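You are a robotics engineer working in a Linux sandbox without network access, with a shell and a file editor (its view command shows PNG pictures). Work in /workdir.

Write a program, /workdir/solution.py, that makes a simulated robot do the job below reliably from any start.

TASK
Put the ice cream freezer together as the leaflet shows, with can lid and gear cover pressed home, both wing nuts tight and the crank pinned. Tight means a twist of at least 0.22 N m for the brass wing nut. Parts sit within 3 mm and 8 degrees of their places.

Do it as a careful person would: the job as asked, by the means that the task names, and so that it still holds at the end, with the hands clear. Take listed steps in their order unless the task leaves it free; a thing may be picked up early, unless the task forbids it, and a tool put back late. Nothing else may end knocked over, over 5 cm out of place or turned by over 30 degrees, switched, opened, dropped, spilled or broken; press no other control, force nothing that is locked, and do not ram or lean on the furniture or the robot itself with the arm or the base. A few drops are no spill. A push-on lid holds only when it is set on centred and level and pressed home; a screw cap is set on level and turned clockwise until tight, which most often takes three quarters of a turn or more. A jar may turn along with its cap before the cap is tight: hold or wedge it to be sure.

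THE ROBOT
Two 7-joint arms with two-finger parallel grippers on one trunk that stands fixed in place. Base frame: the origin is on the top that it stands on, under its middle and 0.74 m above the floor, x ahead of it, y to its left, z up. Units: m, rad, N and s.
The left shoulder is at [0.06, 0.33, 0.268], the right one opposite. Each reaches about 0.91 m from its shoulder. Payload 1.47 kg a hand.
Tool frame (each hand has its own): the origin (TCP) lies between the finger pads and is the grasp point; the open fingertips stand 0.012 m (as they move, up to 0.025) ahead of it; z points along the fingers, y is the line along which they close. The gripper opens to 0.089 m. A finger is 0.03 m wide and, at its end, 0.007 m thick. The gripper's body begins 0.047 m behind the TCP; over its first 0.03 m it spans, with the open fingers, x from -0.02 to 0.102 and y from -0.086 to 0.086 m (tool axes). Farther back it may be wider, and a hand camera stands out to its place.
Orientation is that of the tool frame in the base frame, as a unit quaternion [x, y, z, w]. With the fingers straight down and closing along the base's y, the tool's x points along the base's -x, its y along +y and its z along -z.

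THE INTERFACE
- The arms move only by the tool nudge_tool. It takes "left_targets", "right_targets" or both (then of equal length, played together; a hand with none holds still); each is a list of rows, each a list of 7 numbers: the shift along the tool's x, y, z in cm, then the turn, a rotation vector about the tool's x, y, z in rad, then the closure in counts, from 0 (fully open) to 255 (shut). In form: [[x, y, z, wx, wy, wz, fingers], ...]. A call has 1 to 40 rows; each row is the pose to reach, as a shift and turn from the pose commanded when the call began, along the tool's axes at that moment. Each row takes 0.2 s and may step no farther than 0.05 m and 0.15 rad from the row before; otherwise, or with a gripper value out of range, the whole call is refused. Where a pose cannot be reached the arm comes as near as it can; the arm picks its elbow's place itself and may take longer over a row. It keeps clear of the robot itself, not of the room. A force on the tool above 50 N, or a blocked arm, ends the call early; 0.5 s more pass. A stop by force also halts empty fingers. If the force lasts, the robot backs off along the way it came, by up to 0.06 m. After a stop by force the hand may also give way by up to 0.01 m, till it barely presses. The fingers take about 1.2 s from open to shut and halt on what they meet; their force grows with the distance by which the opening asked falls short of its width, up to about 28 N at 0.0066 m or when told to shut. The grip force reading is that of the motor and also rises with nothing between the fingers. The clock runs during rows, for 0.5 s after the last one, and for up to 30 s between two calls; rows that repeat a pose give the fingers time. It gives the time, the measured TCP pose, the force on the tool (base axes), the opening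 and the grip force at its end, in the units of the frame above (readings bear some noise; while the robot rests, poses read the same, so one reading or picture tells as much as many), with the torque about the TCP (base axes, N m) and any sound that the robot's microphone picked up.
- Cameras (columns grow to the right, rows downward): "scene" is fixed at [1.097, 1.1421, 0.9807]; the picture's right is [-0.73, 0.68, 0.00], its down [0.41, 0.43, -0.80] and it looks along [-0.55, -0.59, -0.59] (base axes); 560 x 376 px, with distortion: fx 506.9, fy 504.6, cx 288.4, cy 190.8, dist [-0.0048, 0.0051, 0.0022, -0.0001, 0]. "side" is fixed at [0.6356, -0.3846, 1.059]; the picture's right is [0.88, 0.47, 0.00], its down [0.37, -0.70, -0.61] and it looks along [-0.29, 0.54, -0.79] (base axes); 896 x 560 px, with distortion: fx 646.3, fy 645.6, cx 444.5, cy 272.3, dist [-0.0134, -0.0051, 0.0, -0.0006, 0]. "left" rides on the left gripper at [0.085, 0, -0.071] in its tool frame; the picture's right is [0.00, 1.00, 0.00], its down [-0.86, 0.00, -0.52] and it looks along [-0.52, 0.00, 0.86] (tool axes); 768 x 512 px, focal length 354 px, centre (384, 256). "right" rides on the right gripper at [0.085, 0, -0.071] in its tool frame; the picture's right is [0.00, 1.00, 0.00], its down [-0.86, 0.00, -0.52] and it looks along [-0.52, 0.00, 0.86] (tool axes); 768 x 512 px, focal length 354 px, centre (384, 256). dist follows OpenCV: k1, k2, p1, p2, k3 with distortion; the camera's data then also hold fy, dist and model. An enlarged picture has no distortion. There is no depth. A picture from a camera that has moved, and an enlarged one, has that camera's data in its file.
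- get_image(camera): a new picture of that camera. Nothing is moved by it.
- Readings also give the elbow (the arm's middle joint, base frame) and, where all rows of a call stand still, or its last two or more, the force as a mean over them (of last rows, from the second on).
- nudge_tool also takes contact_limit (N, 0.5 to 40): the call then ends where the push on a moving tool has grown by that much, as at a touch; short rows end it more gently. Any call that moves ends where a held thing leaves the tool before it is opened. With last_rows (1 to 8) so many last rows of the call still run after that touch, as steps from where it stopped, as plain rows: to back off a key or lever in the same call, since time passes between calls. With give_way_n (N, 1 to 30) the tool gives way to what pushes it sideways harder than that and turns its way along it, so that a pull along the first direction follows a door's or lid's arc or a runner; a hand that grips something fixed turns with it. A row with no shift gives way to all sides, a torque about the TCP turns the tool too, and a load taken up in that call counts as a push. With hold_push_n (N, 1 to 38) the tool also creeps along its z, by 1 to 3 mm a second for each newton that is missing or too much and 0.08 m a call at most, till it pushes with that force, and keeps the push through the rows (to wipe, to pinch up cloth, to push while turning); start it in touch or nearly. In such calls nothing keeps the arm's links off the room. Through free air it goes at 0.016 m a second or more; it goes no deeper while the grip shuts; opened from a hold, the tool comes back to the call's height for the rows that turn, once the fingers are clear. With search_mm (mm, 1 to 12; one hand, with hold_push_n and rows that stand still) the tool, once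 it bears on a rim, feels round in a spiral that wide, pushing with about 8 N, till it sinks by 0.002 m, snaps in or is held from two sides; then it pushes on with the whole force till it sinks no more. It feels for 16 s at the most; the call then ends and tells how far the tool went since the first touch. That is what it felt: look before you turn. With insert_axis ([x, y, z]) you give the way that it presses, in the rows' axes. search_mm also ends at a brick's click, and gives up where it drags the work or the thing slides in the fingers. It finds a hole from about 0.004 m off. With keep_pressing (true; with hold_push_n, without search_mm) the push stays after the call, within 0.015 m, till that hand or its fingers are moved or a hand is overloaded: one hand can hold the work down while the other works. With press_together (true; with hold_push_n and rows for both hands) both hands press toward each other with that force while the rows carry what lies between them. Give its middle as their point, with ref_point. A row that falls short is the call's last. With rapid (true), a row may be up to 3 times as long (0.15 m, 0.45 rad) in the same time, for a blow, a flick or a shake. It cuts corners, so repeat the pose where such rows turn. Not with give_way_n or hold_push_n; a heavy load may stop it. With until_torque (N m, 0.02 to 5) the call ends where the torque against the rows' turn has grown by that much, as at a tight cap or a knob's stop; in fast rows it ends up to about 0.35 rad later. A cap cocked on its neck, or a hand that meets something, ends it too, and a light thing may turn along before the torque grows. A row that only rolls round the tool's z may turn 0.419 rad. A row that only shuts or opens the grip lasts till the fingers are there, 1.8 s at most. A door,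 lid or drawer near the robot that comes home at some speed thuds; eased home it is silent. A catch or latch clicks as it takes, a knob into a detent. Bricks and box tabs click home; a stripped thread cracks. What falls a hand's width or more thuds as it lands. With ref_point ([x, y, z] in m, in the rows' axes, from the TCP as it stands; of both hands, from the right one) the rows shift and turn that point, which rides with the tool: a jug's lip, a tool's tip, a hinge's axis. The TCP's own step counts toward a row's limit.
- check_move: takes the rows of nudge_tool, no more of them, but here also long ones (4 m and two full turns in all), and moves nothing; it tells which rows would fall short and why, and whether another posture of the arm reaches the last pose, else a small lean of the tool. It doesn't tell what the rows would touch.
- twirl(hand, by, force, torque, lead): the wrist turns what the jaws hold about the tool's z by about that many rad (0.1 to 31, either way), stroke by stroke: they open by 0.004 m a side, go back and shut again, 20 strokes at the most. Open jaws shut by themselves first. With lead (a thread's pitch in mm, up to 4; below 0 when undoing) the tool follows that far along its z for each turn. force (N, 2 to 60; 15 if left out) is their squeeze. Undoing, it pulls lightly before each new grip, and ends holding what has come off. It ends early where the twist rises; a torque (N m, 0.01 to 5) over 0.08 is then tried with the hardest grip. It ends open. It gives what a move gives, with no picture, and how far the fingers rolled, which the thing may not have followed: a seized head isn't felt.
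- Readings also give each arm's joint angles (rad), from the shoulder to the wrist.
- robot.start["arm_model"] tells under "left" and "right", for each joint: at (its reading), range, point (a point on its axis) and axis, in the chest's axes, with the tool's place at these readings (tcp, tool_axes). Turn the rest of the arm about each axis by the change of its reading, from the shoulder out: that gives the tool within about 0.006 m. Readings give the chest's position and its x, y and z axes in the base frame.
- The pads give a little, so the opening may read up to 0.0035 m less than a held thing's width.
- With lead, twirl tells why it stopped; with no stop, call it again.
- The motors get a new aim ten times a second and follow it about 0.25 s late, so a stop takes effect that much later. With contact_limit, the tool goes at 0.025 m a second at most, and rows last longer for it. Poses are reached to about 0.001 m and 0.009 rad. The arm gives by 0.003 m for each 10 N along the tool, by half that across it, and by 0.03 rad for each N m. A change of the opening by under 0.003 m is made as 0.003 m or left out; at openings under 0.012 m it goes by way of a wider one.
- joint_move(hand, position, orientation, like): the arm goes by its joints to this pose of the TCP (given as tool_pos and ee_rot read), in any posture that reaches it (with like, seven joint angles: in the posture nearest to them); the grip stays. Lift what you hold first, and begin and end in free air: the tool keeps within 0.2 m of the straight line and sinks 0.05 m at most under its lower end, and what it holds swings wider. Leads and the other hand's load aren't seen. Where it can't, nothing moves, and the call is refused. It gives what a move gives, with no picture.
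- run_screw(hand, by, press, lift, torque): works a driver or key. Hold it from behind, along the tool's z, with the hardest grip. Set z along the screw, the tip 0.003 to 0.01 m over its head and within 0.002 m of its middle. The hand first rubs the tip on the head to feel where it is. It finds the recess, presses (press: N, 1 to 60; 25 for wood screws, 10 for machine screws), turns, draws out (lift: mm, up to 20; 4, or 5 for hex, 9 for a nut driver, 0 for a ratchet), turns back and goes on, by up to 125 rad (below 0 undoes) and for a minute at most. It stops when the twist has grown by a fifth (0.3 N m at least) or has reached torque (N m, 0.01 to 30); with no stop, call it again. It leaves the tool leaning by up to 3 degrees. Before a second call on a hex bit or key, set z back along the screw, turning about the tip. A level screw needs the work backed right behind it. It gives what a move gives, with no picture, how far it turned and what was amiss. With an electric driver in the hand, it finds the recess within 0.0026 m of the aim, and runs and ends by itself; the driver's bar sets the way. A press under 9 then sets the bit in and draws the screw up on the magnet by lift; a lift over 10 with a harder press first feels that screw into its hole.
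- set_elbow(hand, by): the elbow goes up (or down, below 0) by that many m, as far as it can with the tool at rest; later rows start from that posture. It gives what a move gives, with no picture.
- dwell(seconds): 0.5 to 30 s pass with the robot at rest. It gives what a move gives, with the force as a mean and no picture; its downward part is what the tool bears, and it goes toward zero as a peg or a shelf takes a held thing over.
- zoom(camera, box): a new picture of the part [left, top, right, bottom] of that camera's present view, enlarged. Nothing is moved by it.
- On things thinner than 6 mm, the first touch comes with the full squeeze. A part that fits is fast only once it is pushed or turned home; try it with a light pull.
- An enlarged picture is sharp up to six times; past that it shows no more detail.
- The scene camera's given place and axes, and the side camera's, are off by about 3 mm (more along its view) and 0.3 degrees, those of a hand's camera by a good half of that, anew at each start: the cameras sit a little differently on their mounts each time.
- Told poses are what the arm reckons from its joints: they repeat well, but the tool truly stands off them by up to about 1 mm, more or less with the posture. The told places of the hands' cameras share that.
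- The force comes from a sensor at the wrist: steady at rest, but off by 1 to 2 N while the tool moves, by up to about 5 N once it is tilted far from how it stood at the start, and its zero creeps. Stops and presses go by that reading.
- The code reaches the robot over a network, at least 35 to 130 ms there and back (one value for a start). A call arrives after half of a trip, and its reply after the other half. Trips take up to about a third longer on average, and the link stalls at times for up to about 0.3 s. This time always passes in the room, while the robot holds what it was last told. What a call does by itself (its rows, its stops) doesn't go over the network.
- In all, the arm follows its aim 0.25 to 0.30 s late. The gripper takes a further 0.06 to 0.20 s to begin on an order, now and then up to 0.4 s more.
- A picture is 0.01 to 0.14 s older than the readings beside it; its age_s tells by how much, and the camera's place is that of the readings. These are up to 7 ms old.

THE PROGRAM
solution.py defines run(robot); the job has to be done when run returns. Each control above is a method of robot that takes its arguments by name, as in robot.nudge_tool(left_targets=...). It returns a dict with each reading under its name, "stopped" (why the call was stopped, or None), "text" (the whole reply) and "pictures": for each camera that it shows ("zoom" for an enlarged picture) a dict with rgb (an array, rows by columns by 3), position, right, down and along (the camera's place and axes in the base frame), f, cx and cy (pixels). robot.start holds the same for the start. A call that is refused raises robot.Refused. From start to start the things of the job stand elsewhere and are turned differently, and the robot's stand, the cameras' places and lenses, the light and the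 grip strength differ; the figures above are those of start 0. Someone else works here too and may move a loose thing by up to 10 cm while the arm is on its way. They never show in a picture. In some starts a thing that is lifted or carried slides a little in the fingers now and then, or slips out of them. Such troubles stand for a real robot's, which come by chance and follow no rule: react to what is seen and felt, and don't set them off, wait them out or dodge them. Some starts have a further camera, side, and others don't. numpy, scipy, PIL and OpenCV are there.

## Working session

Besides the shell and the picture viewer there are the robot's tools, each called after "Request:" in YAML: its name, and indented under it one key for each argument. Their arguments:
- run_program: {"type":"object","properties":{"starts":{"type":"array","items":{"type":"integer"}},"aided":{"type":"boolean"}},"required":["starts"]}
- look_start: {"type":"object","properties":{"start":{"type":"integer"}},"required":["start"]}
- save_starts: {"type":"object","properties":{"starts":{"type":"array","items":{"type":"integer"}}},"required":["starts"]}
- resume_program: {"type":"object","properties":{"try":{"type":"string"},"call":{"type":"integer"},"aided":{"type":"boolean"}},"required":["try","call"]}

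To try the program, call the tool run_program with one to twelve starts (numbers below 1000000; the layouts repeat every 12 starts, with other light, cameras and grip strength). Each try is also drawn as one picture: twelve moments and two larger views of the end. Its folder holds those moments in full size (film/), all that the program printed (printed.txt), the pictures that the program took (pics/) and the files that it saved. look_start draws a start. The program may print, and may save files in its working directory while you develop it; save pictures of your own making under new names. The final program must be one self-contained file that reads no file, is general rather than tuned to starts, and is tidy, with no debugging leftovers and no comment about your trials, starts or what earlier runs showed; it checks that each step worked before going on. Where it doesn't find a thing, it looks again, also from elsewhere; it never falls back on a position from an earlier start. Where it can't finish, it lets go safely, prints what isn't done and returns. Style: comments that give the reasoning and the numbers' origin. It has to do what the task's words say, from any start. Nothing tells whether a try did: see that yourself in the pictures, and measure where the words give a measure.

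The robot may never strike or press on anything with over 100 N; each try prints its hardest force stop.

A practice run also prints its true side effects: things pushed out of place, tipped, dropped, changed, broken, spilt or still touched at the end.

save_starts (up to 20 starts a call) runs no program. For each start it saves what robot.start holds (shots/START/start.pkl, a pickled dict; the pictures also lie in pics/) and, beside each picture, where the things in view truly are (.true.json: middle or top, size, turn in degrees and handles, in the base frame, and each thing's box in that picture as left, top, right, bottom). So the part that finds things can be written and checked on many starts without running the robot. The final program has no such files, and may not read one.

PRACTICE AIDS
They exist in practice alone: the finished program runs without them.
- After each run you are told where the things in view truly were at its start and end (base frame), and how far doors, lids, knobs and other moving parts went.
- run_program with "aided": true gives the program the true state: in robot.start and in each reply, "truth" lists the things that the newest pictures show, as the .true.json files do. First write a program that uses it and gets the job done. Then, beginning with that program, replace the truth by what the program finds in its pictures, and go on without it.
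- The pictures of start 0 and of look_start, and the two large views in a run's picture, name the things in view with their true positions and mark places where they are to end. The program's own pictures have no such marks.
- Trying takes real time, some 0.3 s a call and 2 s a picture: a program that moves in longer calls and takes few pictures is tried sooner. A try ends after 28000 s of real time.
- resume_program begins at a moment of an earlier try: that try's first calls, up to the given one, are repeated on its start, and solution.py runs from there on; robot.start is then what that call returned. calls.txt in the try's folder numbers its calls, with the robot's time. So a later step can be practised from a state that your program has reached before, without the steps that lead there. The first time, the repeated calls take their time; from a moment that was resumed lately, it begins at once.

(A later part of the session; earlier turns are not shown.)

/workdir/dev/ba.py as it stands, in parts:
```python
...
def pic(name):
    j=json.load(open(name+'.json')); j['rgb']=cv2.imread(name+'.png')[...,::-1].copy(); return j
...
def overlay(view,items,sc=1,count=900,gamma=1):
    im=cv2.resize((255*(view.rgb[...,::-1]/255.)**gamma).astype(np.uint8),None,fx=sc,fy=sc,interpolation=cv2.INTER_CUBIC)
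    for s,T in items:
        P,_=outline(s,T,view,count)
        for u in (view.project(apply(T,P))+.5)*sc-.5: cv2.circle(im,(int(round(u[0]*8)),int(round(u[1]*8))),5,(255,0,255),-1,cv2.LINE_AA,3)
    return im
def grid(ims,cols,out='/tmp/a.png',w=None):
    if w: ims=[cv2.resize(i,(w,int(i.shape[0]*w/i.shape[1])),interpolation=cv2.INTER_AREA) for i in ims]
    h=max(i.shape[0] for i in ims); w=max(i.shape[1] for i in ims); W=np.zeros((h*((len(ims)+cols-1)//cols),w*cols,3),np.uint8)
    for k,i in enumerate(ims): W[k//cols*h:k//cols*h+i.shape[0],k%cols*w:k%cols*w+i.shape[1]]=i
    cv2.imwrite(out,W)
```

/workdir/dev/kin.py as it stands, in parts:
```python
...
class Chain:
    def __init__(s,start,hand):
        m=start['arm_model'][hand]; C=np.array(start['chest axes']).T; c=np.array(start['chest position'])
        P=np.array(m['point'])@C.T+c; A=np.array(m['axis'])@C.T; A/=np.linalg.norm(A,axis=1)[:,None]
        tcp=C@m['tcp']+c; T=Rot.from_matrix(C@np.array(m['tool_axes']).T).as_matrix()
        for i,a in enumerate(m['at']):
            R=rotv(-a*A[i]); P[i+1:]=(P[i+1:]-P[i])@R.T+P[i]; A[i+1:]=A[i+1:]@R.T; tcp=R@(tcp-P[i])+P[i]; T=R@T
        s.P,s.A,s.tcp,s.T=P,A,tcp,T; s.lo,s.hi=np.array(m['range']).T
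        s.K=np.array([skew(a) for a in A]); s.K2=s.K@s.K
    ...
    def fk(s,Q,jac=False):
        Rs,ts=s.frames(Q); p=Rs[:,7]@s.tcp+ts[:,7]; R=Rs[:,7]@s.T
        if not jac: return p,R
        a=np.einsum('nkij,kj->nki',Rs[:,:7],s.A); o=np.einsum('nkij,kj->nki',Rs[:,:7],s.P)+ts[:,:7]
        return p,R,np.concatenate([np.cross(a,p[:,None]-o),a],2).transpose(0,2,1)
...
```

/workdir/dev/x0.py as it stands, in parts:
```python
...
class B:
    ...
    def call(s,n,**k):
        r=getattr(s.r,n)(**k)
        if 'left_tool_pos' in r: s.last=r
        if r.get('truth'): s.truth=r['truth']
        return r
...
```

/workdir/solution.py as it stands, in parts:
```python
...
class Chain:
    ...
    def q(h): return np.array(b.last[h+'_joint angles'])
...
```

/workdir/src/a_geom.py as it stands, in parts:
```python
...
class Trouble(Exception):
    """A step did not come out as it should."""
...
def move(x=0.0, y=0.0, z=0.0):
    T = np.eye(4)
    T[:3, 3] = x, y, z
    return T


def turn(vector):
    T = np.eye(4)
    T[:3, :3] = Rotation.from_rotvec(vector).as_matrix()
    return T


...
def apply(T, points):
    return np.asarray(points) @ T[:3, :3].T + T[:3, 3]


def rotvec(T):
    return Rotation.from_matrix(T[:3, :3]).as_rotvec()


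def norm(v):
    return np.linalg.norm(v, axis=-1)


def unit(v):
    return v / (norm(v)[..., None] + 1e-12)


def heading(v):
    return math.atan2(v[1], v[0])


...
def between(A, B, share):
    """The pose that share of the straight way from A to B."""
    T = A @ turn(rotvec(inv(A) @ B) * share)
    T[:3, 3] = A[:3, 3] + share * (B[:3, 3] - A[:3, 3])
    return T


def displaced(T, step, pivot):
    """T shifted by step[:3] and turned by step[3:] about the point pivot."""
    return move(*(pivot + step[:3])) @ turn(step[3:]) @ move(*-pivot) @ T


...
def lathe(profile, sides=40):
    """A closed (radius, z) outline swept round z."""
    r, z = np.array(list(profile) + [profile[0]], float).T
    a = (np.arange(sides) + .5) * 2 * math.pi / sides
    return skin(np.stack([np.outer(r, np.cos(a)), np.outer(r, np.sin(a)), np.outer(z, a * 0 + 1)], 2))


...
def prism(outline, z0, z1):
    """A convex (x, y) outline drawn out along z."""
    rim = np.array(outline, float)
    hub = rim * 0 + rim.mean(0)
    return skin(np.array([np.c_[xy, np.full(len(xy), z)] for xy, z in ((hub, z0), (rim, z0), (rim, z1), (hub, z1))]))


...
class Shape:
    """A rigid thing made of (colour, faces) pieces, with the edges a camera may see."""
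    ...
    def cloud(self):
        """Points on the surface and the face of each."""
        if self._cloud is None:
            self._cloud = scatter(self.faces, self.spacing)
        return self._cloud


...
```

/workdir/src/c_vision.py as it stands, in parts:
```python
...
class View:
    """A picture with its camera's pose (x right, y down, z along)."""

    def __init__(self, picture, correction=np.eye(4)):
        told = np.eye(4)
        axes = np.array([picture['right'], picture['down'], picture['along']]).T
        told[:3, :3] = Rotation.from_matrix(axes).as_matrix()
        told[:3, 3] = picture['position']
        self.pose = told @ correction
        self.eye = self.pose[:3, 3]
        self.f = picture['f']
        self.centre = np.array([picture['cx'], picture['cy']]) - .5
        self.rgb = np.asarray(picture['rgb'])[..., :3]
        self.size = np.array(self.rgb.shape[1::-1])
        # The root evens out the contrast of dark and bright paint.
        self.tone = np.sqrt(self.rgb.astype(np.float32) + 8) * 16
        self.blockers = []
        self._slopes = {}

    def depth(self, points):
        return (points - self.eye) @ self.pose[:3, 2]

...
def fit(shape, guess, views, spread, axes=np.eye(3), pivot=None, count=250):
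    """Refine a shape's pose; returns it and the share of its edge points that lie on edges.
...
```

```bash
cd /workdir; cat > src/d_arm.py <<'E'


# ---------------------------------------------------------------------------
# The robot's own body
# ---------------------------------------------------------------------------

OPEN = 0.0888                       # the fingers' widest opening
# The hand camera's pose in the tool frame, as the robot's description gives it.
MOUNT = move(.085, 0, -.071) @ turn(-EY * 31.13 * DEG) @ turn(EZ * 90 * DEG)

# The links as chains of balls, sized from pictures of the arm: link, first and
# last middle, radius (mm) and count. They hold for the right arm with all joints
# at zero, from the middle of its foot; the left arm is its mirror image.
LINKS = [(0, (0, 0, 25), (0, 0, 25), 68, 1), (0, (0, 0, 70), (0, 0, 220), 49, 6),
         (1, (0, 0, 267), (0, 30, 267), 52, 2),
         (2, (0, 75, 264), (0, 75, 360), 49, 4), (2, (0, 97, 262), (0, 97, 360), 47, 4),
         (2, (0, 45, 380), (0, 0, 385), 50, 2), (2, (0, 0, 430), (0, 0, 430), 46, 1),
         (3, (0, 0, 470), (25, 30, 550), 47, 3), (3, (52, 30, 560), (52, 30, 560), 47, 1),
         (4, (52, -60, 560), (-25, -50, 600), 47, 3), (4, (-25, -40, 630), (-25, 0, 740), 47, 3),
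         (5, (-25, 0, 770), (-25, 35, 903), 44, 4),
         (6, (-25, -15, 903), (-101, 0, 898), 46, 3), (6, (-101, 0, 940), (-70, 0, 935), 42, 2)]

# The trunk: a mast that leans back from a plate on a round foot (x, y, z, radius).
TRUNK = np.array([(0, 0, 15, 52), *((x, 0, 80, 42) for x in (-90, -45, 0, 45)),
                  *((-25 - .233 * h, 0, 100 + h, 28) for h in range(30, 900, 35))]) * MM


def fingertip(width):
    """How far the fingertips stand ahead of the TCP: they swing on links 0.055 m long."""
    return math.sqrt(.055 ** 2 - (width / 2 - .0089) ** 2) - .030


def hand_balls(width):
    """The hand as balls (x, y, z, radius) in the tool frame."""
    half, tip = width / 2 / MM, fingertip(width) / MM
    side = [(x, half + 3.5, tip - z, 3.5) for x in (-12.5, -4, 4, 12.5) for z in (3.5, 11, 19, 27, 35)]
    side += [(0, half + 6, tip - z, 7.5) for z in (19, 29, 39)]
    side += [(0, half + 11, tip - 48, 10), (0, half + 22, tip - 59, 11), (0, 44 + .76 * half, -44 - .55 * half, 10)]
    side += [(x, y, -55, 10) for x in (-15, 15) for y in (14, 43)]
    side += [(0, 28, -74, 28), (0, 22, -105, 33), (0, 16, -135, 39), (-52, 13, -88, 8), (-52, 13, -110, 8)]
    middle = [(94, 0, -80, 21), (70, 0, -98, 11), (50, 0, -112, 11), (0, 0, -170, 42)]
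    return np.array(side + [(x, -y, z, r) for x, y, z, r in side] + middle) * MM


def hand_shape(width):
    """What of the hand may hide things from its camera, a little oversized."""
    half, tip = width / 2 / MM, fingertip(width) / MM
    side = [box(-16, 16, half - .5, half + 8.5, tip - 42, tip), box(-10, 10, half, half + 14, tip - 45, tip - 11),
            put(prism([(half, tip - 36), (half + 17, tip - 38), (58 + .76 * half, -40 - .55 * half), (8, -60)],
                      -16, 16)[..., [2, 0, 1]])]
    return Shape(*(('hand', put(faces, by=a)) for faces in side for a in (0, 180)),
                 ('hand', box(-27, 27, -55, 55, -100, -44)))


class FingerLines:
    """The four straight pieces of each open finger's outline, for checking the camera's mount."""

    def __init__(self):
        lines = np.array([((-14.05, 44.4, -26), (-14.05, 44.4, 6)), ((-12, 44.4, 10.05), (12, 44.4, 10.05)),
                          ((15, 47, 10.3), (15, 50.5, 10.3)), ((15, 52.15, -6), (15, 52.15, 8))]) * MM
        self.ends = np.concatenate([lines, lines * (1, -1, 1)])
        self.sides = np.tile([EX, -EX], (len(self.ends), 1, 1))
        self.sharp = np.ones(len(self.ends), bool)
        self.faces = np.zeros((0, 3, 3))
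        self.middle = MOUNT[:3, 3]


class Chain:
    """One arm's kinematics, for many postures at once."""

    def __init__(self, start, side):
        model = start['arm_model'][side]
        chest = move(*start['chest position'])
        chest[:3, :3] = np.array(start['chest axes']).T
        points, axes = apply(chest, model['point']), unit(np.array(model['axis']) @ chest[:3, :3].T)
        tool = move(*apply(chest, model['tcp']))
        tool[:3, :3] = Rotation.from_matrix(chest[:3, :3] @ np.array(model['tool_axes']).T).as_matrix()
        for i, angle in enumerate(model['at']):         # turn every joint back to zero
            back = displaced(np.eye(4), np.r_[0, 0, 0, -angle * axes[i]], points[i])
            points[i + 1:], axes[i + 1:] = apply(back, points[i + 1:]), axes[i + 1:] @ back[:3, :3].T
            tool = back @ tool
        self.points, self.axes, self.tool = points, axes, tool
        self.low, self.high = np.array(model['range']).T
        self.cross = np.cross(np.eye(3), axes[:, None])
        self.mirror = np.sign(axes[0, 2])
        self.foot = points[0] * (1, 1, 0)
        balls = [(k, np.add(a, share * np.subtract(b, a)) * (1, self.mirror, 1) * MM + self.foot, r * MM)
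                 for k, a, b, r, n in LINKS for share in np.linspace(0, 1, n)]
        self.link, self.middles, self.radii = (np.array(x) for x in zip(*balls))

    def frames(self, Q):
        """How each of the eight links is moved from the zero posture."""
        step = np.tile(np.eye(4), (len(Q), 7, 1, 1))
        step[..., :3, :3] += (np.sin(Q)[..., None, None] * self.cross
                              + (1 - np.cos(Q))[..., None, None] * (self.cross @ self.cross))
        step[..., :3, 3] = self.points - (step[..., :3, :3] @ self.points[..., None])[..., 0]
        out = np.tile(np.eye(4), (len(Q), 8, 1, 1))
        for i in range(7):
            out[:, i + 1] = out[:, i] @ step[:, i]
        return out

    def pose(self, q):
        return self.frames(q[None])[0, 7] @ self.tool

    def balls(self, Q):
        """The middles of the links' balls, and the tool's poses."""
        F = self.frames(Q)
        middles = np.einsum('nkij,kj->nki', F[:, self.link, :3, :3], self.middles) + F[:, self.link, :3, 3]
        return middles, F[:, 7] @ self.tool

    def solve(self, T, Q, rounds):
        """Postures near Q that reach T, by the least joint motion as the robot does it, and which ones do."""
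        for k in range(rounds + 1):
            F = self.frames(Q)
            tool = F[:, 7] @ self.tool
            spin = Rotation.from_matrix(T[:3, :3] @ tool[:, :3, :3].transpose(0, 2, 1)).as_rotvec()
            miss = np.c_[T[:3, 3] - tool[:, :3, 3], .2 * spin]
            size = norm(miss)
            if k == rounds or size.max() < 5e-5:
                return Q, size < 3e-4
            axes = np.einsum('nkij,kj->nki', F[:, :7, :3, :3], self.axes)
            points = np.einsum('nkij,kj->nki', F[:, :7, :3, :3], self.points) + F[:, :7, :3, 3]
            J = np.concatenate([np.cross(axes, tool[:, None, :3, 3] - points), .2 * axes], 2)
            damping = (1e-5 + .002 * size + .05 * size ** 2)[:, None, None] * np.eye(6)
            step = (J @ np.linalg.solve(J.transpose(0, 2, 1) @ J + damping, miss[..., None]))[..., 0]
            step *= np.minimum(1, .5 / (np.abs(step).max(1, keepdims=True) + 1e-9))
            Q = np.clip(Q + step, self.low + .06, self.high - .06)

    def seeds(self, T):
        """Elbow-up postures that point roughly at T, with the shoulder and wrist turned in several ways."""
        toward = self.mirror * heading(T[:3, 3] - .2 * T[:3, 2] - self.foot)
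        Q = np.array([(toward + swing, -.25, -.8 * swing, 1.8, roll, bend, 0)
                      for swing in (-1.5, -1.1, -.7, -.35, 0, .35, .7, 1.1, 1.5)
                      for roll, bend in ((0, 1.5), (1.3, 1.3), (-1.3, 1.3), (0, 0))])
        Q = np.clip(Q, self.low + .1, self.high - .1)
        have = (self.frames(Q)[:, 7] @ self.tool)[:, :3, :3].transpose(0, 2, 1) @ T[:3, :3]
        roll = np.arctan2(have[:, 1, 0] - have[:, 0, 1], have[:, 0, 0] + have[:, 1, 1])
        Q[:, 6] = roll * np.sign(self.axes[6] @ self.tool[:3, 2])
        other = Q[np.abs(Q[:, 6]) > 2.2]
        other[:, 6] -= 2 * math.pi * np.sign(other[:, 6])
        return np.clip(np.concatenate([Q, other]), self.low + .1, self.high - .1)


class Room:
    """What one arm has to keep clear of, with its hand at a given opening and load."""

    def __init__(self, arm, things, width, load=None):
        self.chain = arm.chain
        clouds = [apply(T, shape.cloud()[0]) for shape, T in things]
        self.tree = cKDTree(np.concatenate(clouds + [[(0, 0, -9.)]]))
        self.wall = arm.wall
        self.hand = hand_balls(width)
        self.fingers = len(self.hand)
        if load is not None:
            points = apply(load[1], load[0].cloud()[0])
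            points = points[np.unique(np.round(points / .012).astype(int), axis=0, return_index=True)[1]]
            self.hand = np.r_[self.hand, np.c_[points, np.zeros(len(points))]]
        other = arm.other
        middles, tool = other.chain.balls(other.joints[None])
        far = hand_balls(OPEN)
        far = far[far[:, 3] > .007]
        self.bodies = np.r_[TRUNK, np.c_[middles[0], other.chain.radii],
                            np.c_[apply(tool[0], far[:, :3]), far[:, 3] + .015]]

    def _near(self, middles, radii):
        return self.tree.query(middles, distance_upper_bound=radii.max() + .04)[0] - radii

    def hand_gap(self, tools, loaded=True):
        """The least distance from the hand and its load to the things and the table."""
        balls = self.hand if loaded else self.hand[:self.fingers]
        middles = balls[:, :3] @ tools[:, :3, :3].transpose(0, 2, 1) + tools[:, None, :3, 3]
        gaps = np.minimum(self._near(middles, balls[:, 3]), middles[..., 2] - balls[:, 3])
        return np.minimum(gaps.min(1), .04)

    def arm_gap(self, Q):
        """The least spare distance of the links from everything, and of the hand from the robot."""
        chain = self.chain
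        middles, tools = chain.balls(Q)
        link, radii = chain.link, chain.radii
        hand = self.hand[:, :3] @ tools[:, :3, :3].transpose(0, 2, 1) + tools[:, None, :3, 3]

        def apart(a, ra, b, rb):
            square = (a ** 2).sum(-1)[..., None] + (b ** 2).sum(-1)[..., None, :] - 2 * a @ np.swapaxes(b, -1, -2)
            return (np.sqrt(np.maximum(square, 0)) - ra[:, None] - rb).min((1, 2))

        moving, outer, inner = link >= 2, link >= 5, link <= 2
        # The shoulder link's shape is known best, so it needs the least allowance.
        allowance = np.where(link[moving] == 2, .004, .012)
        gaps = [(self._near(middles[:, moving], radii[moving]) - allowance).min(1),
                (middles[:, outer, 2] - radii[outer]).min(1) - .02,
                apart(middles[:, moving], radii[moving], self.bodies[:, :3], self.bodies[:, 3]) - .025,
                apart(hand, self.hand[:, 3], self.bodies[:, :3], self.bodies[:, 3]) - .015,
                apart(middles[:, outer], radii[outer], middles[:, inner], radii[inner]) - .015,
                apart(hand, self.hand[:, 3], middles[:, link <= 4], radii[link <= 4]) - .012]
        # The railing behind the table is 0.39 m high, and its posts are higher.
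        beyond = np.concatenate([middles[:, link >= 3], hand], 1)
        size = np.r_[radii[link >= 3], self.hand[:, 3]]
        for normal, offset in self.wall:
            gaps.append((beyond @ normal - offset - size + np.clip(beyond[..., 2] - size - .41, 0, .06)).min(1))
        return np.minimum(np.min(gaps, 0), .04)

    def postures(self, poses, now, start=None):
        """The best posture from which the tool can go straight through poses: (cost, first, last) or None."""
        chain = self.chain
        Q = np.r_[chain.seeds(poses[0]), now[None]] if start is None else start[None]
        Q, good = chain.solve(poses[0], Q, 35)
        Q = Q[good]
        Q = Q[np.unique(np.round(Q / .12).astype(int), axis=0, return_index=True)[1]]
        first, cost = Q, np.zeros(len(Q))
        way = poses[:1]
        for A, B in zip(poses, poses[1:]):
            steps = int(max(norm(B[:3, 3] - A[:3, 3]) / .04, norm(rotvec(inv(A) @ B)) / .3)) + 1
            way = way + [between(A, B, (k + 1) / steps) for k in range(steps)]
        for T in way:
            if not len(Q):
                return None
            before = Q
            Q, good = chain.solve(T, Q, 6)
            gap = self.arm_gap(Q)
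            spare = np.minimum(Q - chain.low, chain.high - Q).min(1)
            good &= (gap > 0) & (spare > .09) & (Q[:, 3] > .3) & (np.abs(Q - before).max(1) < .6)
            # Dear are a tight fit, a joint near its end, a stretched elbow and an elbow far to the side.
            here = (3 * np.clip(1 - gap / .03, 0, 1) ** 2 + 4 * np.clip(1 - spare / .45, 0, 1) ** 2
                    + 4 * np.clip(.8 - Q[:, 3], 0, 1) + 2 * np.abs(np.sin(Q[:, 1]) * Q[:, 2]) + .15 * np.abs(Q[:, 4]))
            Q, first, cost = Q[good], first[good], np.maximum(cost, here)[good]
        if not len(Q):
            return None
        # With the upper arm upright the robot cannot tell the first joint's share from the third's.
        cost = cost + .25 * np.abs(first - now).max(1) + .15 * np.abs(first - now).sum(1) + (np.abs(first[:, 1]) < .05)
        k = cost.argmin()
        return cost[k], first[k], Q[k]

    def route(self, a, b):
        """Postures from a to b with free straight ways between them (two growing trees), or None."""
        chain, rng = self.chain, np.random.default_rng(0)
        ends = np.array([a, b])
        arm_ends, hand_ends = self.arm_gap(ends), self.hand_gap(chain.balls(ends)[1])

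        def free(p, q):
            """The share of the way from p to q that is free."""
            share = np.linspace(0, 1, int(np.abs(q - p) @ (.7, .7, .5, .5, .3, .3, .2) / .02) + 2)
            Q = p + share[:, None] * (q - p)
            # Close to its ends a way need not be freer than they are.
            off = norm(Q[:, None] - ends)
            bad = ((self.arm_gap(Q) < np.minimum(.004, (arm_ends - .001 + .02 * off).min(1)))
                   | (self.hand_gap(chain.balls(Q)[1]) < np.minimum(.025, (hand_ends - .002 + .04 * off).min(1))))
            return share[max(bad.argmax() - 2, 0)] if bad.any() else 1

        if free(a, b) == 1:
            return [a, b]
        trees = [[[a]], [[b]]]
        for tree in trees:                  # going straight up first is most often the way out
            for _ in range(4):
                last = tree[-1][-1]
                Q, good = chain.solve(move(z=.06) @ chain.pose(last), last[None], 10)
                if good[0] and free(last, Q[0]) == 1:
                    tree.append(tree[-1] + [Q[0]])

        def grow(tree, goal):
            branch = min(tree, key=lambda way: norm(way[-1] - goal))
            share = free(branch[-1], goal)
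            if share > 0:
                tree.append(branch + [branch[-1] + share * (goal - branch[-1])])
            return share

        pairs = sorted(((p, q) for p in trees[0] for q in trees[1]), key=lambda pair: len(pair[0]) + len(pair[1]))
        way = next((p + q[::-1] for p, q in pairs if free(p[-1], q[-1]) == 1), None)
        for k in range(0 if way else 500):
            goal = trees[0][rng.integers(len(trees[0]))][-1], trees[1][rng.integers(len(trees[1]))][-1]
            goal = goal[0] + rng.random(7) * (goal[1] - goal[0]) + rng.normal(size=7) * (.15 + k / 800)
            goal = np.clip(goal, chain.low + .1, chain.high - .1)
            if grow(trees[k % 2], goal) > 0 and grow(trees[1 - k % 2], trees[k % 2][-1][-1]) == 1:
                way = trees[0][-1] + trees[1][-1][-2::-1]
                break
        if way is None:
            return None
        short = [0]
        while short[-1] < len(way) - 1:
            short.append(next(k for k in range(len(way) - 1, short[-1], -1)
                              if k == short[-1] + 1 or free(way[short[-1]], way[k]) == 1))
        return [way[k] for k in short]
E
cat > src/e_hand.py <<'E'


# ---------------------------------------------------------------------------
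# Moving and looking
# ---------------------------------------------------------------------------

def pointing(yaw, lean=0.0):
    """Fingers down, the camera on the side that yaw points to; lean swings the hand to that side."""
    return turn(EZ * yaw) @ turn(EY * lean) @ turn(EX * math.pi)


def counts(width):
    """The closure for an opening, from the gripper's own readings."""
    return float(np.interp(width, (0, .0187, .030, .0439, .0668, OPEN), (255, 201, 169, 128, 64, 0)))


class Arm:
    """One arm with its hand and camera."""

    def __init__(self, job, side):
        self.job, self.side = job, side
        self.chain = Chain(job.robot.start, side)
        self.other = None
        self.aim = self.pose                # the pose last commanded: rows count from it
        self.closure = counts(self.width)
        self.mount = MOUNT
        self.held = None                    # name of the part in the hand
        self.hold = None                    # its pose in the tool frame

    def read(self, name):
        return np.array(self.job.state[f'{self.side}_{name}'])

    @property
    def pose(self):
        T = move(*self.read('tool_pos'))
        T[:3, :3] = Rotation.from_quat(self.read('ee_rot')).as_matrix()
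        return T

    @property
    def joints(self):
        return self.read('joint angles')

    @property
    def width(self):
        return min(max(float(self.read('width')), 0), OPEN)

    @property
    def force(self):
        return self.read('wrist_force')

    @property
    def wall(self):
        return self.job.wall

    def room(self, width=None, without=(), load=None):
        if load is None and self.held:
            load = SHAPES[self.held], self.hold
        things = [(SHAPES[name], T) for name, T in self.job.places.items() if name not in without and name != self.held]
        return Room(self, things, self.width if width is None else width, load)

    def _settle(self, aim):
        """Note what is commanded now: aim, unless the tool has ended clearly elsewhere."""
        off = inv(aim) @ self.pose
        self.aim = aim if norm(off[:3, 3]) < .0025 and norm(rotvec(off)) < .025 else self.pose

    def play(self, poses, **options):
        """Go through poses, one row each; returns the reply."""
        for first in range(0, len(poses), 40):
            steps = [inv(self.aim) @ T for T in poses[first:first + 40]]
            rows = [[*map(float, T[:3, 3] * 100), *map(float, rotvec(T)), self.closure] for T in steps]
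            reply = self.job.call('nudge_tool', **{f'{self.side}_targets': rows}, **options)
            if reply['stopped'] or 'hold_push_n' in options:
                self.aim = self.pose
                break
            self._settle(poses[first:first + 40][-1])
        return reply

    def glide(self, *goals, step=.03, spin=.12, **options):
        """Go straight through the goals, in rows of at most step (m) and spin (rad)."""
        poses = []
        for A, B in zip((self.aim, *goals), goals):
            rows = int(max(norm(B[:3, 3] - A[:3, 3]) / step, norm(rotvec(inv(A) @ B)) / spin)) + 1
            poses += [between(A, B, (k + 1) / rows) for k in range(rows)]
        return self.play(poses, **options)

    def jaws(self, width):
        self.closure = counts(width)
        return self.play([self.aim])

    def travel(self, goal):
        """Bring the arm to the posture goal through free air."""
        for _ in range(4):
            way = self.room().route(self.joints, goal)
            if way is None:
                raise Trouble(f'the {self.side} arm finds no free way')
            if all(self._swing(a, b) for a, b in zip(way, way[1:])):
                return
        raise Trouble(f'the {self.side} arm does not get where it should')

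    def _swing(self, a, b):
        """One straight way in joint space, in pieces that the robot takes as they are."""
        T = self.chain.pose(b)
        line = self.chain.balls(np.linspace(a, b, 9))[1][:, :3, 3]
        bow = norm(line - np.linspace(line[0], line[-1], 9)).max()
        if bow > .1 or line[:, 2].min() < line[[0, -1], 2].min() - .025:
            return self._swing(a, (a + b) / 2) and self._swing((a + b) / 2, b)
        try:
            reply = self.job.call('joint_move', hand=self.side, position=T[:3, 3].tolist(), like=b.tolist(),
                                  orientation=Rotation.from_matrix(T[:3, :3]).as_quat().tolist())
        except self.job.robot.Refused as refusal:
            raise Trouble(f'the {self.side} arm refuses a way: {refusal}') from None
        self._settle(T)
        if reply['stopped'] and not self.held:
            raise Trouble(f'the {self.side} arm was stopped on its way: {reply["stopped"]}')
        return not reply['stopped'] and np.abs(self.joints - b).max() < .15

    def picture(self, points=None, rim=.006):
        """A view from the hand camera; given points, one enlarged to show them and a rim round them."""
        if points is None:
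            picture = self.job.call('get_image', camera=self.side)['pictures'][self.side]
        else:
            lens = self.job.robot.start['pictures'][self.side]
            size = np.array(lens['rgb'].shape[1::-1])
            p = apply(inv(self.pose @ self.mount), np.atleast_2d(points))
            depth = np.maximum(p[:, 2:], .03)
            pixels, extra = lens['f'] * p[:, :2] / depth + (lens['cx'], lens['cy']), lens['f'] * rim / depth
            low, high = np.clip((pixels - extra).min(0), 0, size), np.clip((pixels + extra).max(0), 0, size)
            half = size / 2 * np.clip(((high - low) / size).max(), 1 / 6, 1)
            if half[0] > .45 * size[0]:
                return self.picture()
            middle = np.clip((low + high) / 2, half, size - half)
            window = [int(round(x)) for x in (*(middle - half), *(middle + half))]
            picture = self.job.call('zoom', camera=self.side, box=window)['pictures']['zoom']
        view = View(picture, self.pose @ self.mount)
        view.blockers = [(hand_shape(self.width), self.pose)]
        return view

    def calibrate(self):
        """Find how the camera truly sits on the hand from the outline of the open fingers."""
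        fingers = FingerLines()
        views = [self.picture(apply(self.pose, lines.reshape(-1, 3))) for lines in (fingers.ends[:4], fingers.ends[4:])]
        for view in views:
            view.place(self.mount)
            view.blockers = []
        # The mount is off by some 1 mm across the view, 2 mm along it and 2 mrad.
        T, quality = fit(fingers, np.eye(4), views, (.0012, .0012, .0025, .002, .002, .002), axes=MOUNT[:3, :3])
        if quality > .7:
            self.mount = inv(T) @ self.mount
        return quality > .7
E
python3 - <<'E'
s=open('/workdir/src/c_vision.py').read()
old=s[s.index("    def __init__(self, picture, correction"):s.index("        self.f = picture['f']")]
s=s.replace(old,'''    def __init__(self, picture, pose=None):
        if pose is None:
            pose = move(*picture['position'])
            axes = np.array([picture['right'], picture['down'], picture['along']]).T
            pose[:3, :3] = Rotation.from_matrix(axes).as_matrix()
        self.place(pose)
''')
s=s.replace("    def depth(self, points):","""    def place(self, pose):
        self.pose, self.eye = pose, pose[:3, 3]

    def depth(self, points):""")
open('/workdir/src/c_vision.py','w').write(s)
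E
cat > dev/shapes0.py <<'E'
def ring(r0,r1,z0,z1,sides=40): return lathe([(r0,z0),(r1,z0),(r1,z1),(r0,z1)],sides)
def along_y(f,x=0,z=0): return put(f,x=x,z=z,about=EX,by=-90)
C16=1/math.cos(math.pi/16)
DIMS=dict(
 tub=dict(t_ro=93,t_ri=83,t_h=185,t_bo=80,t_bi=70,t_f=12,e_x0=86,e_x1=118,e_y=14,e_z0=187,e_z1=197,s_x=105,s_r=4,s_h=216,s_t=3,s_z=219,p_x=14,p_y0=80,p_y1=95,r_o=58.5,r_i=54,r_z=24),
 can=dict(c_r=48,c_i=45,c_h=155),
 dasher=dict(d_r=4,d_l=206,d_o=43,d_i=35,d_t=2,d_z0=10,d_z1=128,b_1=22,b_2=69,b_3=116,b_w=5,b_t=1.5),
 lid=dict(l_r=52,l_h=12,l_k=12,l_z=28,l_b=4.5),
 frame=dict(f_x=119,f_y=13,f_z=8,f_hx=105,f_hr=4.5,h_o=30,h_i=27,h_z=32,h_f=6,h_b=4.5,u_r=11,u_z=19,u_y=102,u_w=10,q=6,q_y=136,q_h=128,q_r=2.8),
 nut=dict(n_r=9,n_h=11.5,n_b=3.5,n_t=2,w1=3,w2x=18,w2=7,w3x=24,w3=17,w4x=21.5,w4=24,w5x=14.5,w5=23,w6=11.5),
 gear=dict(g_r=21.5,g_h=4,g_k=9.5,g_kz=9,g_z=26,g_b=4.3),
 cover=dict(v_r=30,v_h=12,v_k=8,v_kz=19,v_z=35),
 crank=dict(k_s=11,k_t=8,k_b=6.3,a_t=3,a_w=7,a_l=93,k_l=85,k_r0=7,k_y1=20,k_r1=11,k_y2=55,k_r2=12,k_y3=68,k_r3=9),
 pin=dict(i_r=2.5,i_z=22,i_k=6,i_h=40),
 block=dict(o_w=22,o_h=28),
 leaflet=dict(j_w=210,j_d=140,j_h=265))
def tub(d):
    g=type('D',(),d); P=[('wood',lathe([(0,0),(g.t_bo*C16,0),(g.t_ro*C16,g.t_h),(g.t_ri*C16,g.t_h),(g.t_bi*C16,g.t_f),(0,g.t_f)],16)),('steel',ring(g.r_i,g.r_o,g.t_f,g.r_z)),('steel',box(-g.p_x,g.p_x,g.p_y0,g.p_y1,g.t_h,g.e_z1))]
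    for a in(0,180): P+=[('steel',put(box(g.e_x0,g.e_x1,-g.e_y,g.e_y,g.e_z0,g.e_z1),by=a)),('steel',put(put(lathe([(0,g.e_z1),(g.s_r,g.e_z1),(g.s_r,g.s_h),(g.s_t,g.s_z),(0,g.s_z)],20),x=g.s_x),by=a))]
    return Shape(*P,spacing=4*MM)
def can(d):
    g=type('D',(),d); return Shape(('steel',lathe([(0,0),(g.c_r,0),(g.c_r,g.c_h),(g.c_i,g.c_h),(g.c_i,3),(0,3)],48)),spacing=4*MM)
def dasher(d):
    g=type('D',(),d); P=[('steel',rod(g.d_r,0,g.d_l,16))]
    for a in(0,90,180,270):
        P+=[('wood',put(box(g.d_i,g.d_o,-g.d_t,g.d_t,g.d_z0,g.d_z1),by=a))]+[('steel',put(box(3,g.d_i+1,-g.b_t,g.b_t,z-g.b_w,z+g.b_w),by=a)) for z in(g.b_1,g.b_2,g.b_3)]
    return Shape(*P)
def lid(d):
    g=type('D',(),d); return Shape(('steel',lathe([(g.l_b,0),(g.l_r,0),(g.l_r,g.l_h),(g.l_k,g.l_h),(g.l_k,g.l_z),(g.l_b,g.l_z)],48)))
def frame(d):
    g=type('D',(),d); P=[('green',lathe([(g.h_b,0),(g.h_o,0),(g.h_o,g.h_z),(g.h_i,g.h_z),(g.h_i,g.h_f),(g.h_b,g.h_f)])),('green',along_y(rod(g.u_r,28,g.u_y),z=g.u_z)),('green',box(-g.u_w,g.u_w,28,g.u_y,0,g.f_z)),('steel',box(-g.q,g.q,g.u_y,g.q_y,g.u_z-g.q,g.u_z+g.q)),('dark',put(rod(g.q_r,g.u_z-g.q-.05,g.u_z+g.q+.05,16),y=g.q_h))]
    for a in(0,180): P+=[('green',put(box(27.5,g.f_x,-g.f_y,g.f_y,0,g.f_z),by=a)),('dark',put(put(rod(g.f_hr,-.05,g.f_z+.05,20),x=g.f_hx),by=a))]
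    return Shape(*P)
def nut(d):
    g=type('D',(),d); w=put(prism([(8,g.w1-.4),(g.w2x,g.w2),(g.w3x,g.w3),(g.w4x,g.w4),(g.w5x,g.w5),(8,g.w6-2)],-g.n_t,g.n_t),about=EX,by=90)
    return Shape(('brass',ring(g.n_b,g.n_r,0,g.n_h,24)),('brass',w),('brass',put(w,by=180)),spacing=2*MM)
def gear(d):
    g=type('D',(),d); return Shape(('brass',lathe([(g.g_b,0),(g.g_r,0),(g.g_r,g.g_h),(g.g_k,g.g_kz),(g.g_k,g.g_z),(g.g_b,g.g_z)],32)))
def cover(d):
    g=type('D',(),d); return Shape(('green',lathe([(0,0),(g.v_r,0),(g.v_r,g.v_h),(g.v_k,g.v_kz),(g.v_k,g.v_z),(0,g.v_z)])))
def crank(d):
    g=type('D',(),d); s2=2**.5
    return Shape(('green',along_y(ring(g.k_b*s2,g.k_s*s2,-g.k_t,g.k_t,4))),('green',box(-g.a_w,g.a_w,-g.a_t,g.a_t,-g.a_l,-g.k_s+.5)),('red',along_y(lathe([(0,g.a_t),(g.k_r0,g.a_t),(g.k_r1,g.k_y1),(g.k_r2,g.k_y2),(g.k_r3,g.k_y3),(0,g.k_y3)],24),z=-g.k_l)))
def pin(d):
    g=type('D',(),d); return Shape(('steel',rod(g.i_r,0,g.i_z,16)),('red',rod(g.i_k,g.i_z,g.i_h)),spacing=2*MM)
def block(d):
    g=type('D',(),d); return Shape(('brown',box(-g.o_w,g.o_w,-g.o_w,g.o_w,0,g.o_h)))
def leaflet(d):
    g=type('D',(),d); return Shape(('steel',put(prism([(0,0),(-g.j_d,g.j_h),(-193,0)],-g.j_w,g.j_w),about=EX,by=90)),spacing=8*MM)
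BUILD={k:globals()[k] for k in DIMS}
ALLD={k:v for d in DIMS.values() for k,v in d.items()}
SHAPES={k:b(ALLD) for k,b in BUILD.items()}
SHAPES['nut 1']=SHAPES['nut 2']=SHAPES['nut']
def true_places(truth):
    P={}
    for t in truth:
        n=t['name']; c=np.array(t['centre']); Y=turn(EZ*t['yaw']*DEG); base=move(c[0],c[1],0)
        if n=='ice cream tub': P['tub']=base@Y@turn(-EZ*90*DEG)
        elif n=='gear frame': P['frame']=base@Y@turn(-EZ*90*DEG)@move(y=-.053)
        elif n=='ice cream dasher': P['dasher']=move(*c)@Y@turn(EY*90*DEG)@turn(EZ*45*DEG)@move(z=-.103)
        elif n=='freezer crank': P['crank']=move(*c)@Y@turn(-EZ*90*DEG)@turn(EY*90*DEG)@move(y=-.03,z=.043)
        elif n=='brass wing nut': P['nut 2' if 'nut 1' in P else 'nut 1']=move(*c)@Y@turn(EX*90*DEG)@move(z=-.012)
        elif n=='leaflet': P['leaflet']=base@Y@turn(-EZ*90*DEG)@move(x=.0965)
        else:
            k={'cream can':'can','cream can lid':'lid','bevel gear':'gear','gear cover':'cover','crank pin':'pin','pin block':'block'}.get(n)
            if k: P[k]=base@Y
    return P
E
cat > /tmp/g.py <<'E'
import sys; sys.path.insert(0,'/workdir/dev')
import ba; from ba import *
exec(open('dev/shapes0.py').read())
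ims=[]
for n in('shots/0/pics/000_left','shots/7/pics/000_scene'):
    P=true_places(json.load(open(n+'.true.json'))['things']); v=View(pic(n)); ims.append(overlay(v,[(SHAPES[k],T) for k,T in P.items()],2.5,count=400))
grid([ims[0][:600,:1400],ims[1][150:]],1)
E
python3 /tmp/g.py
```

```text
(no output)
```

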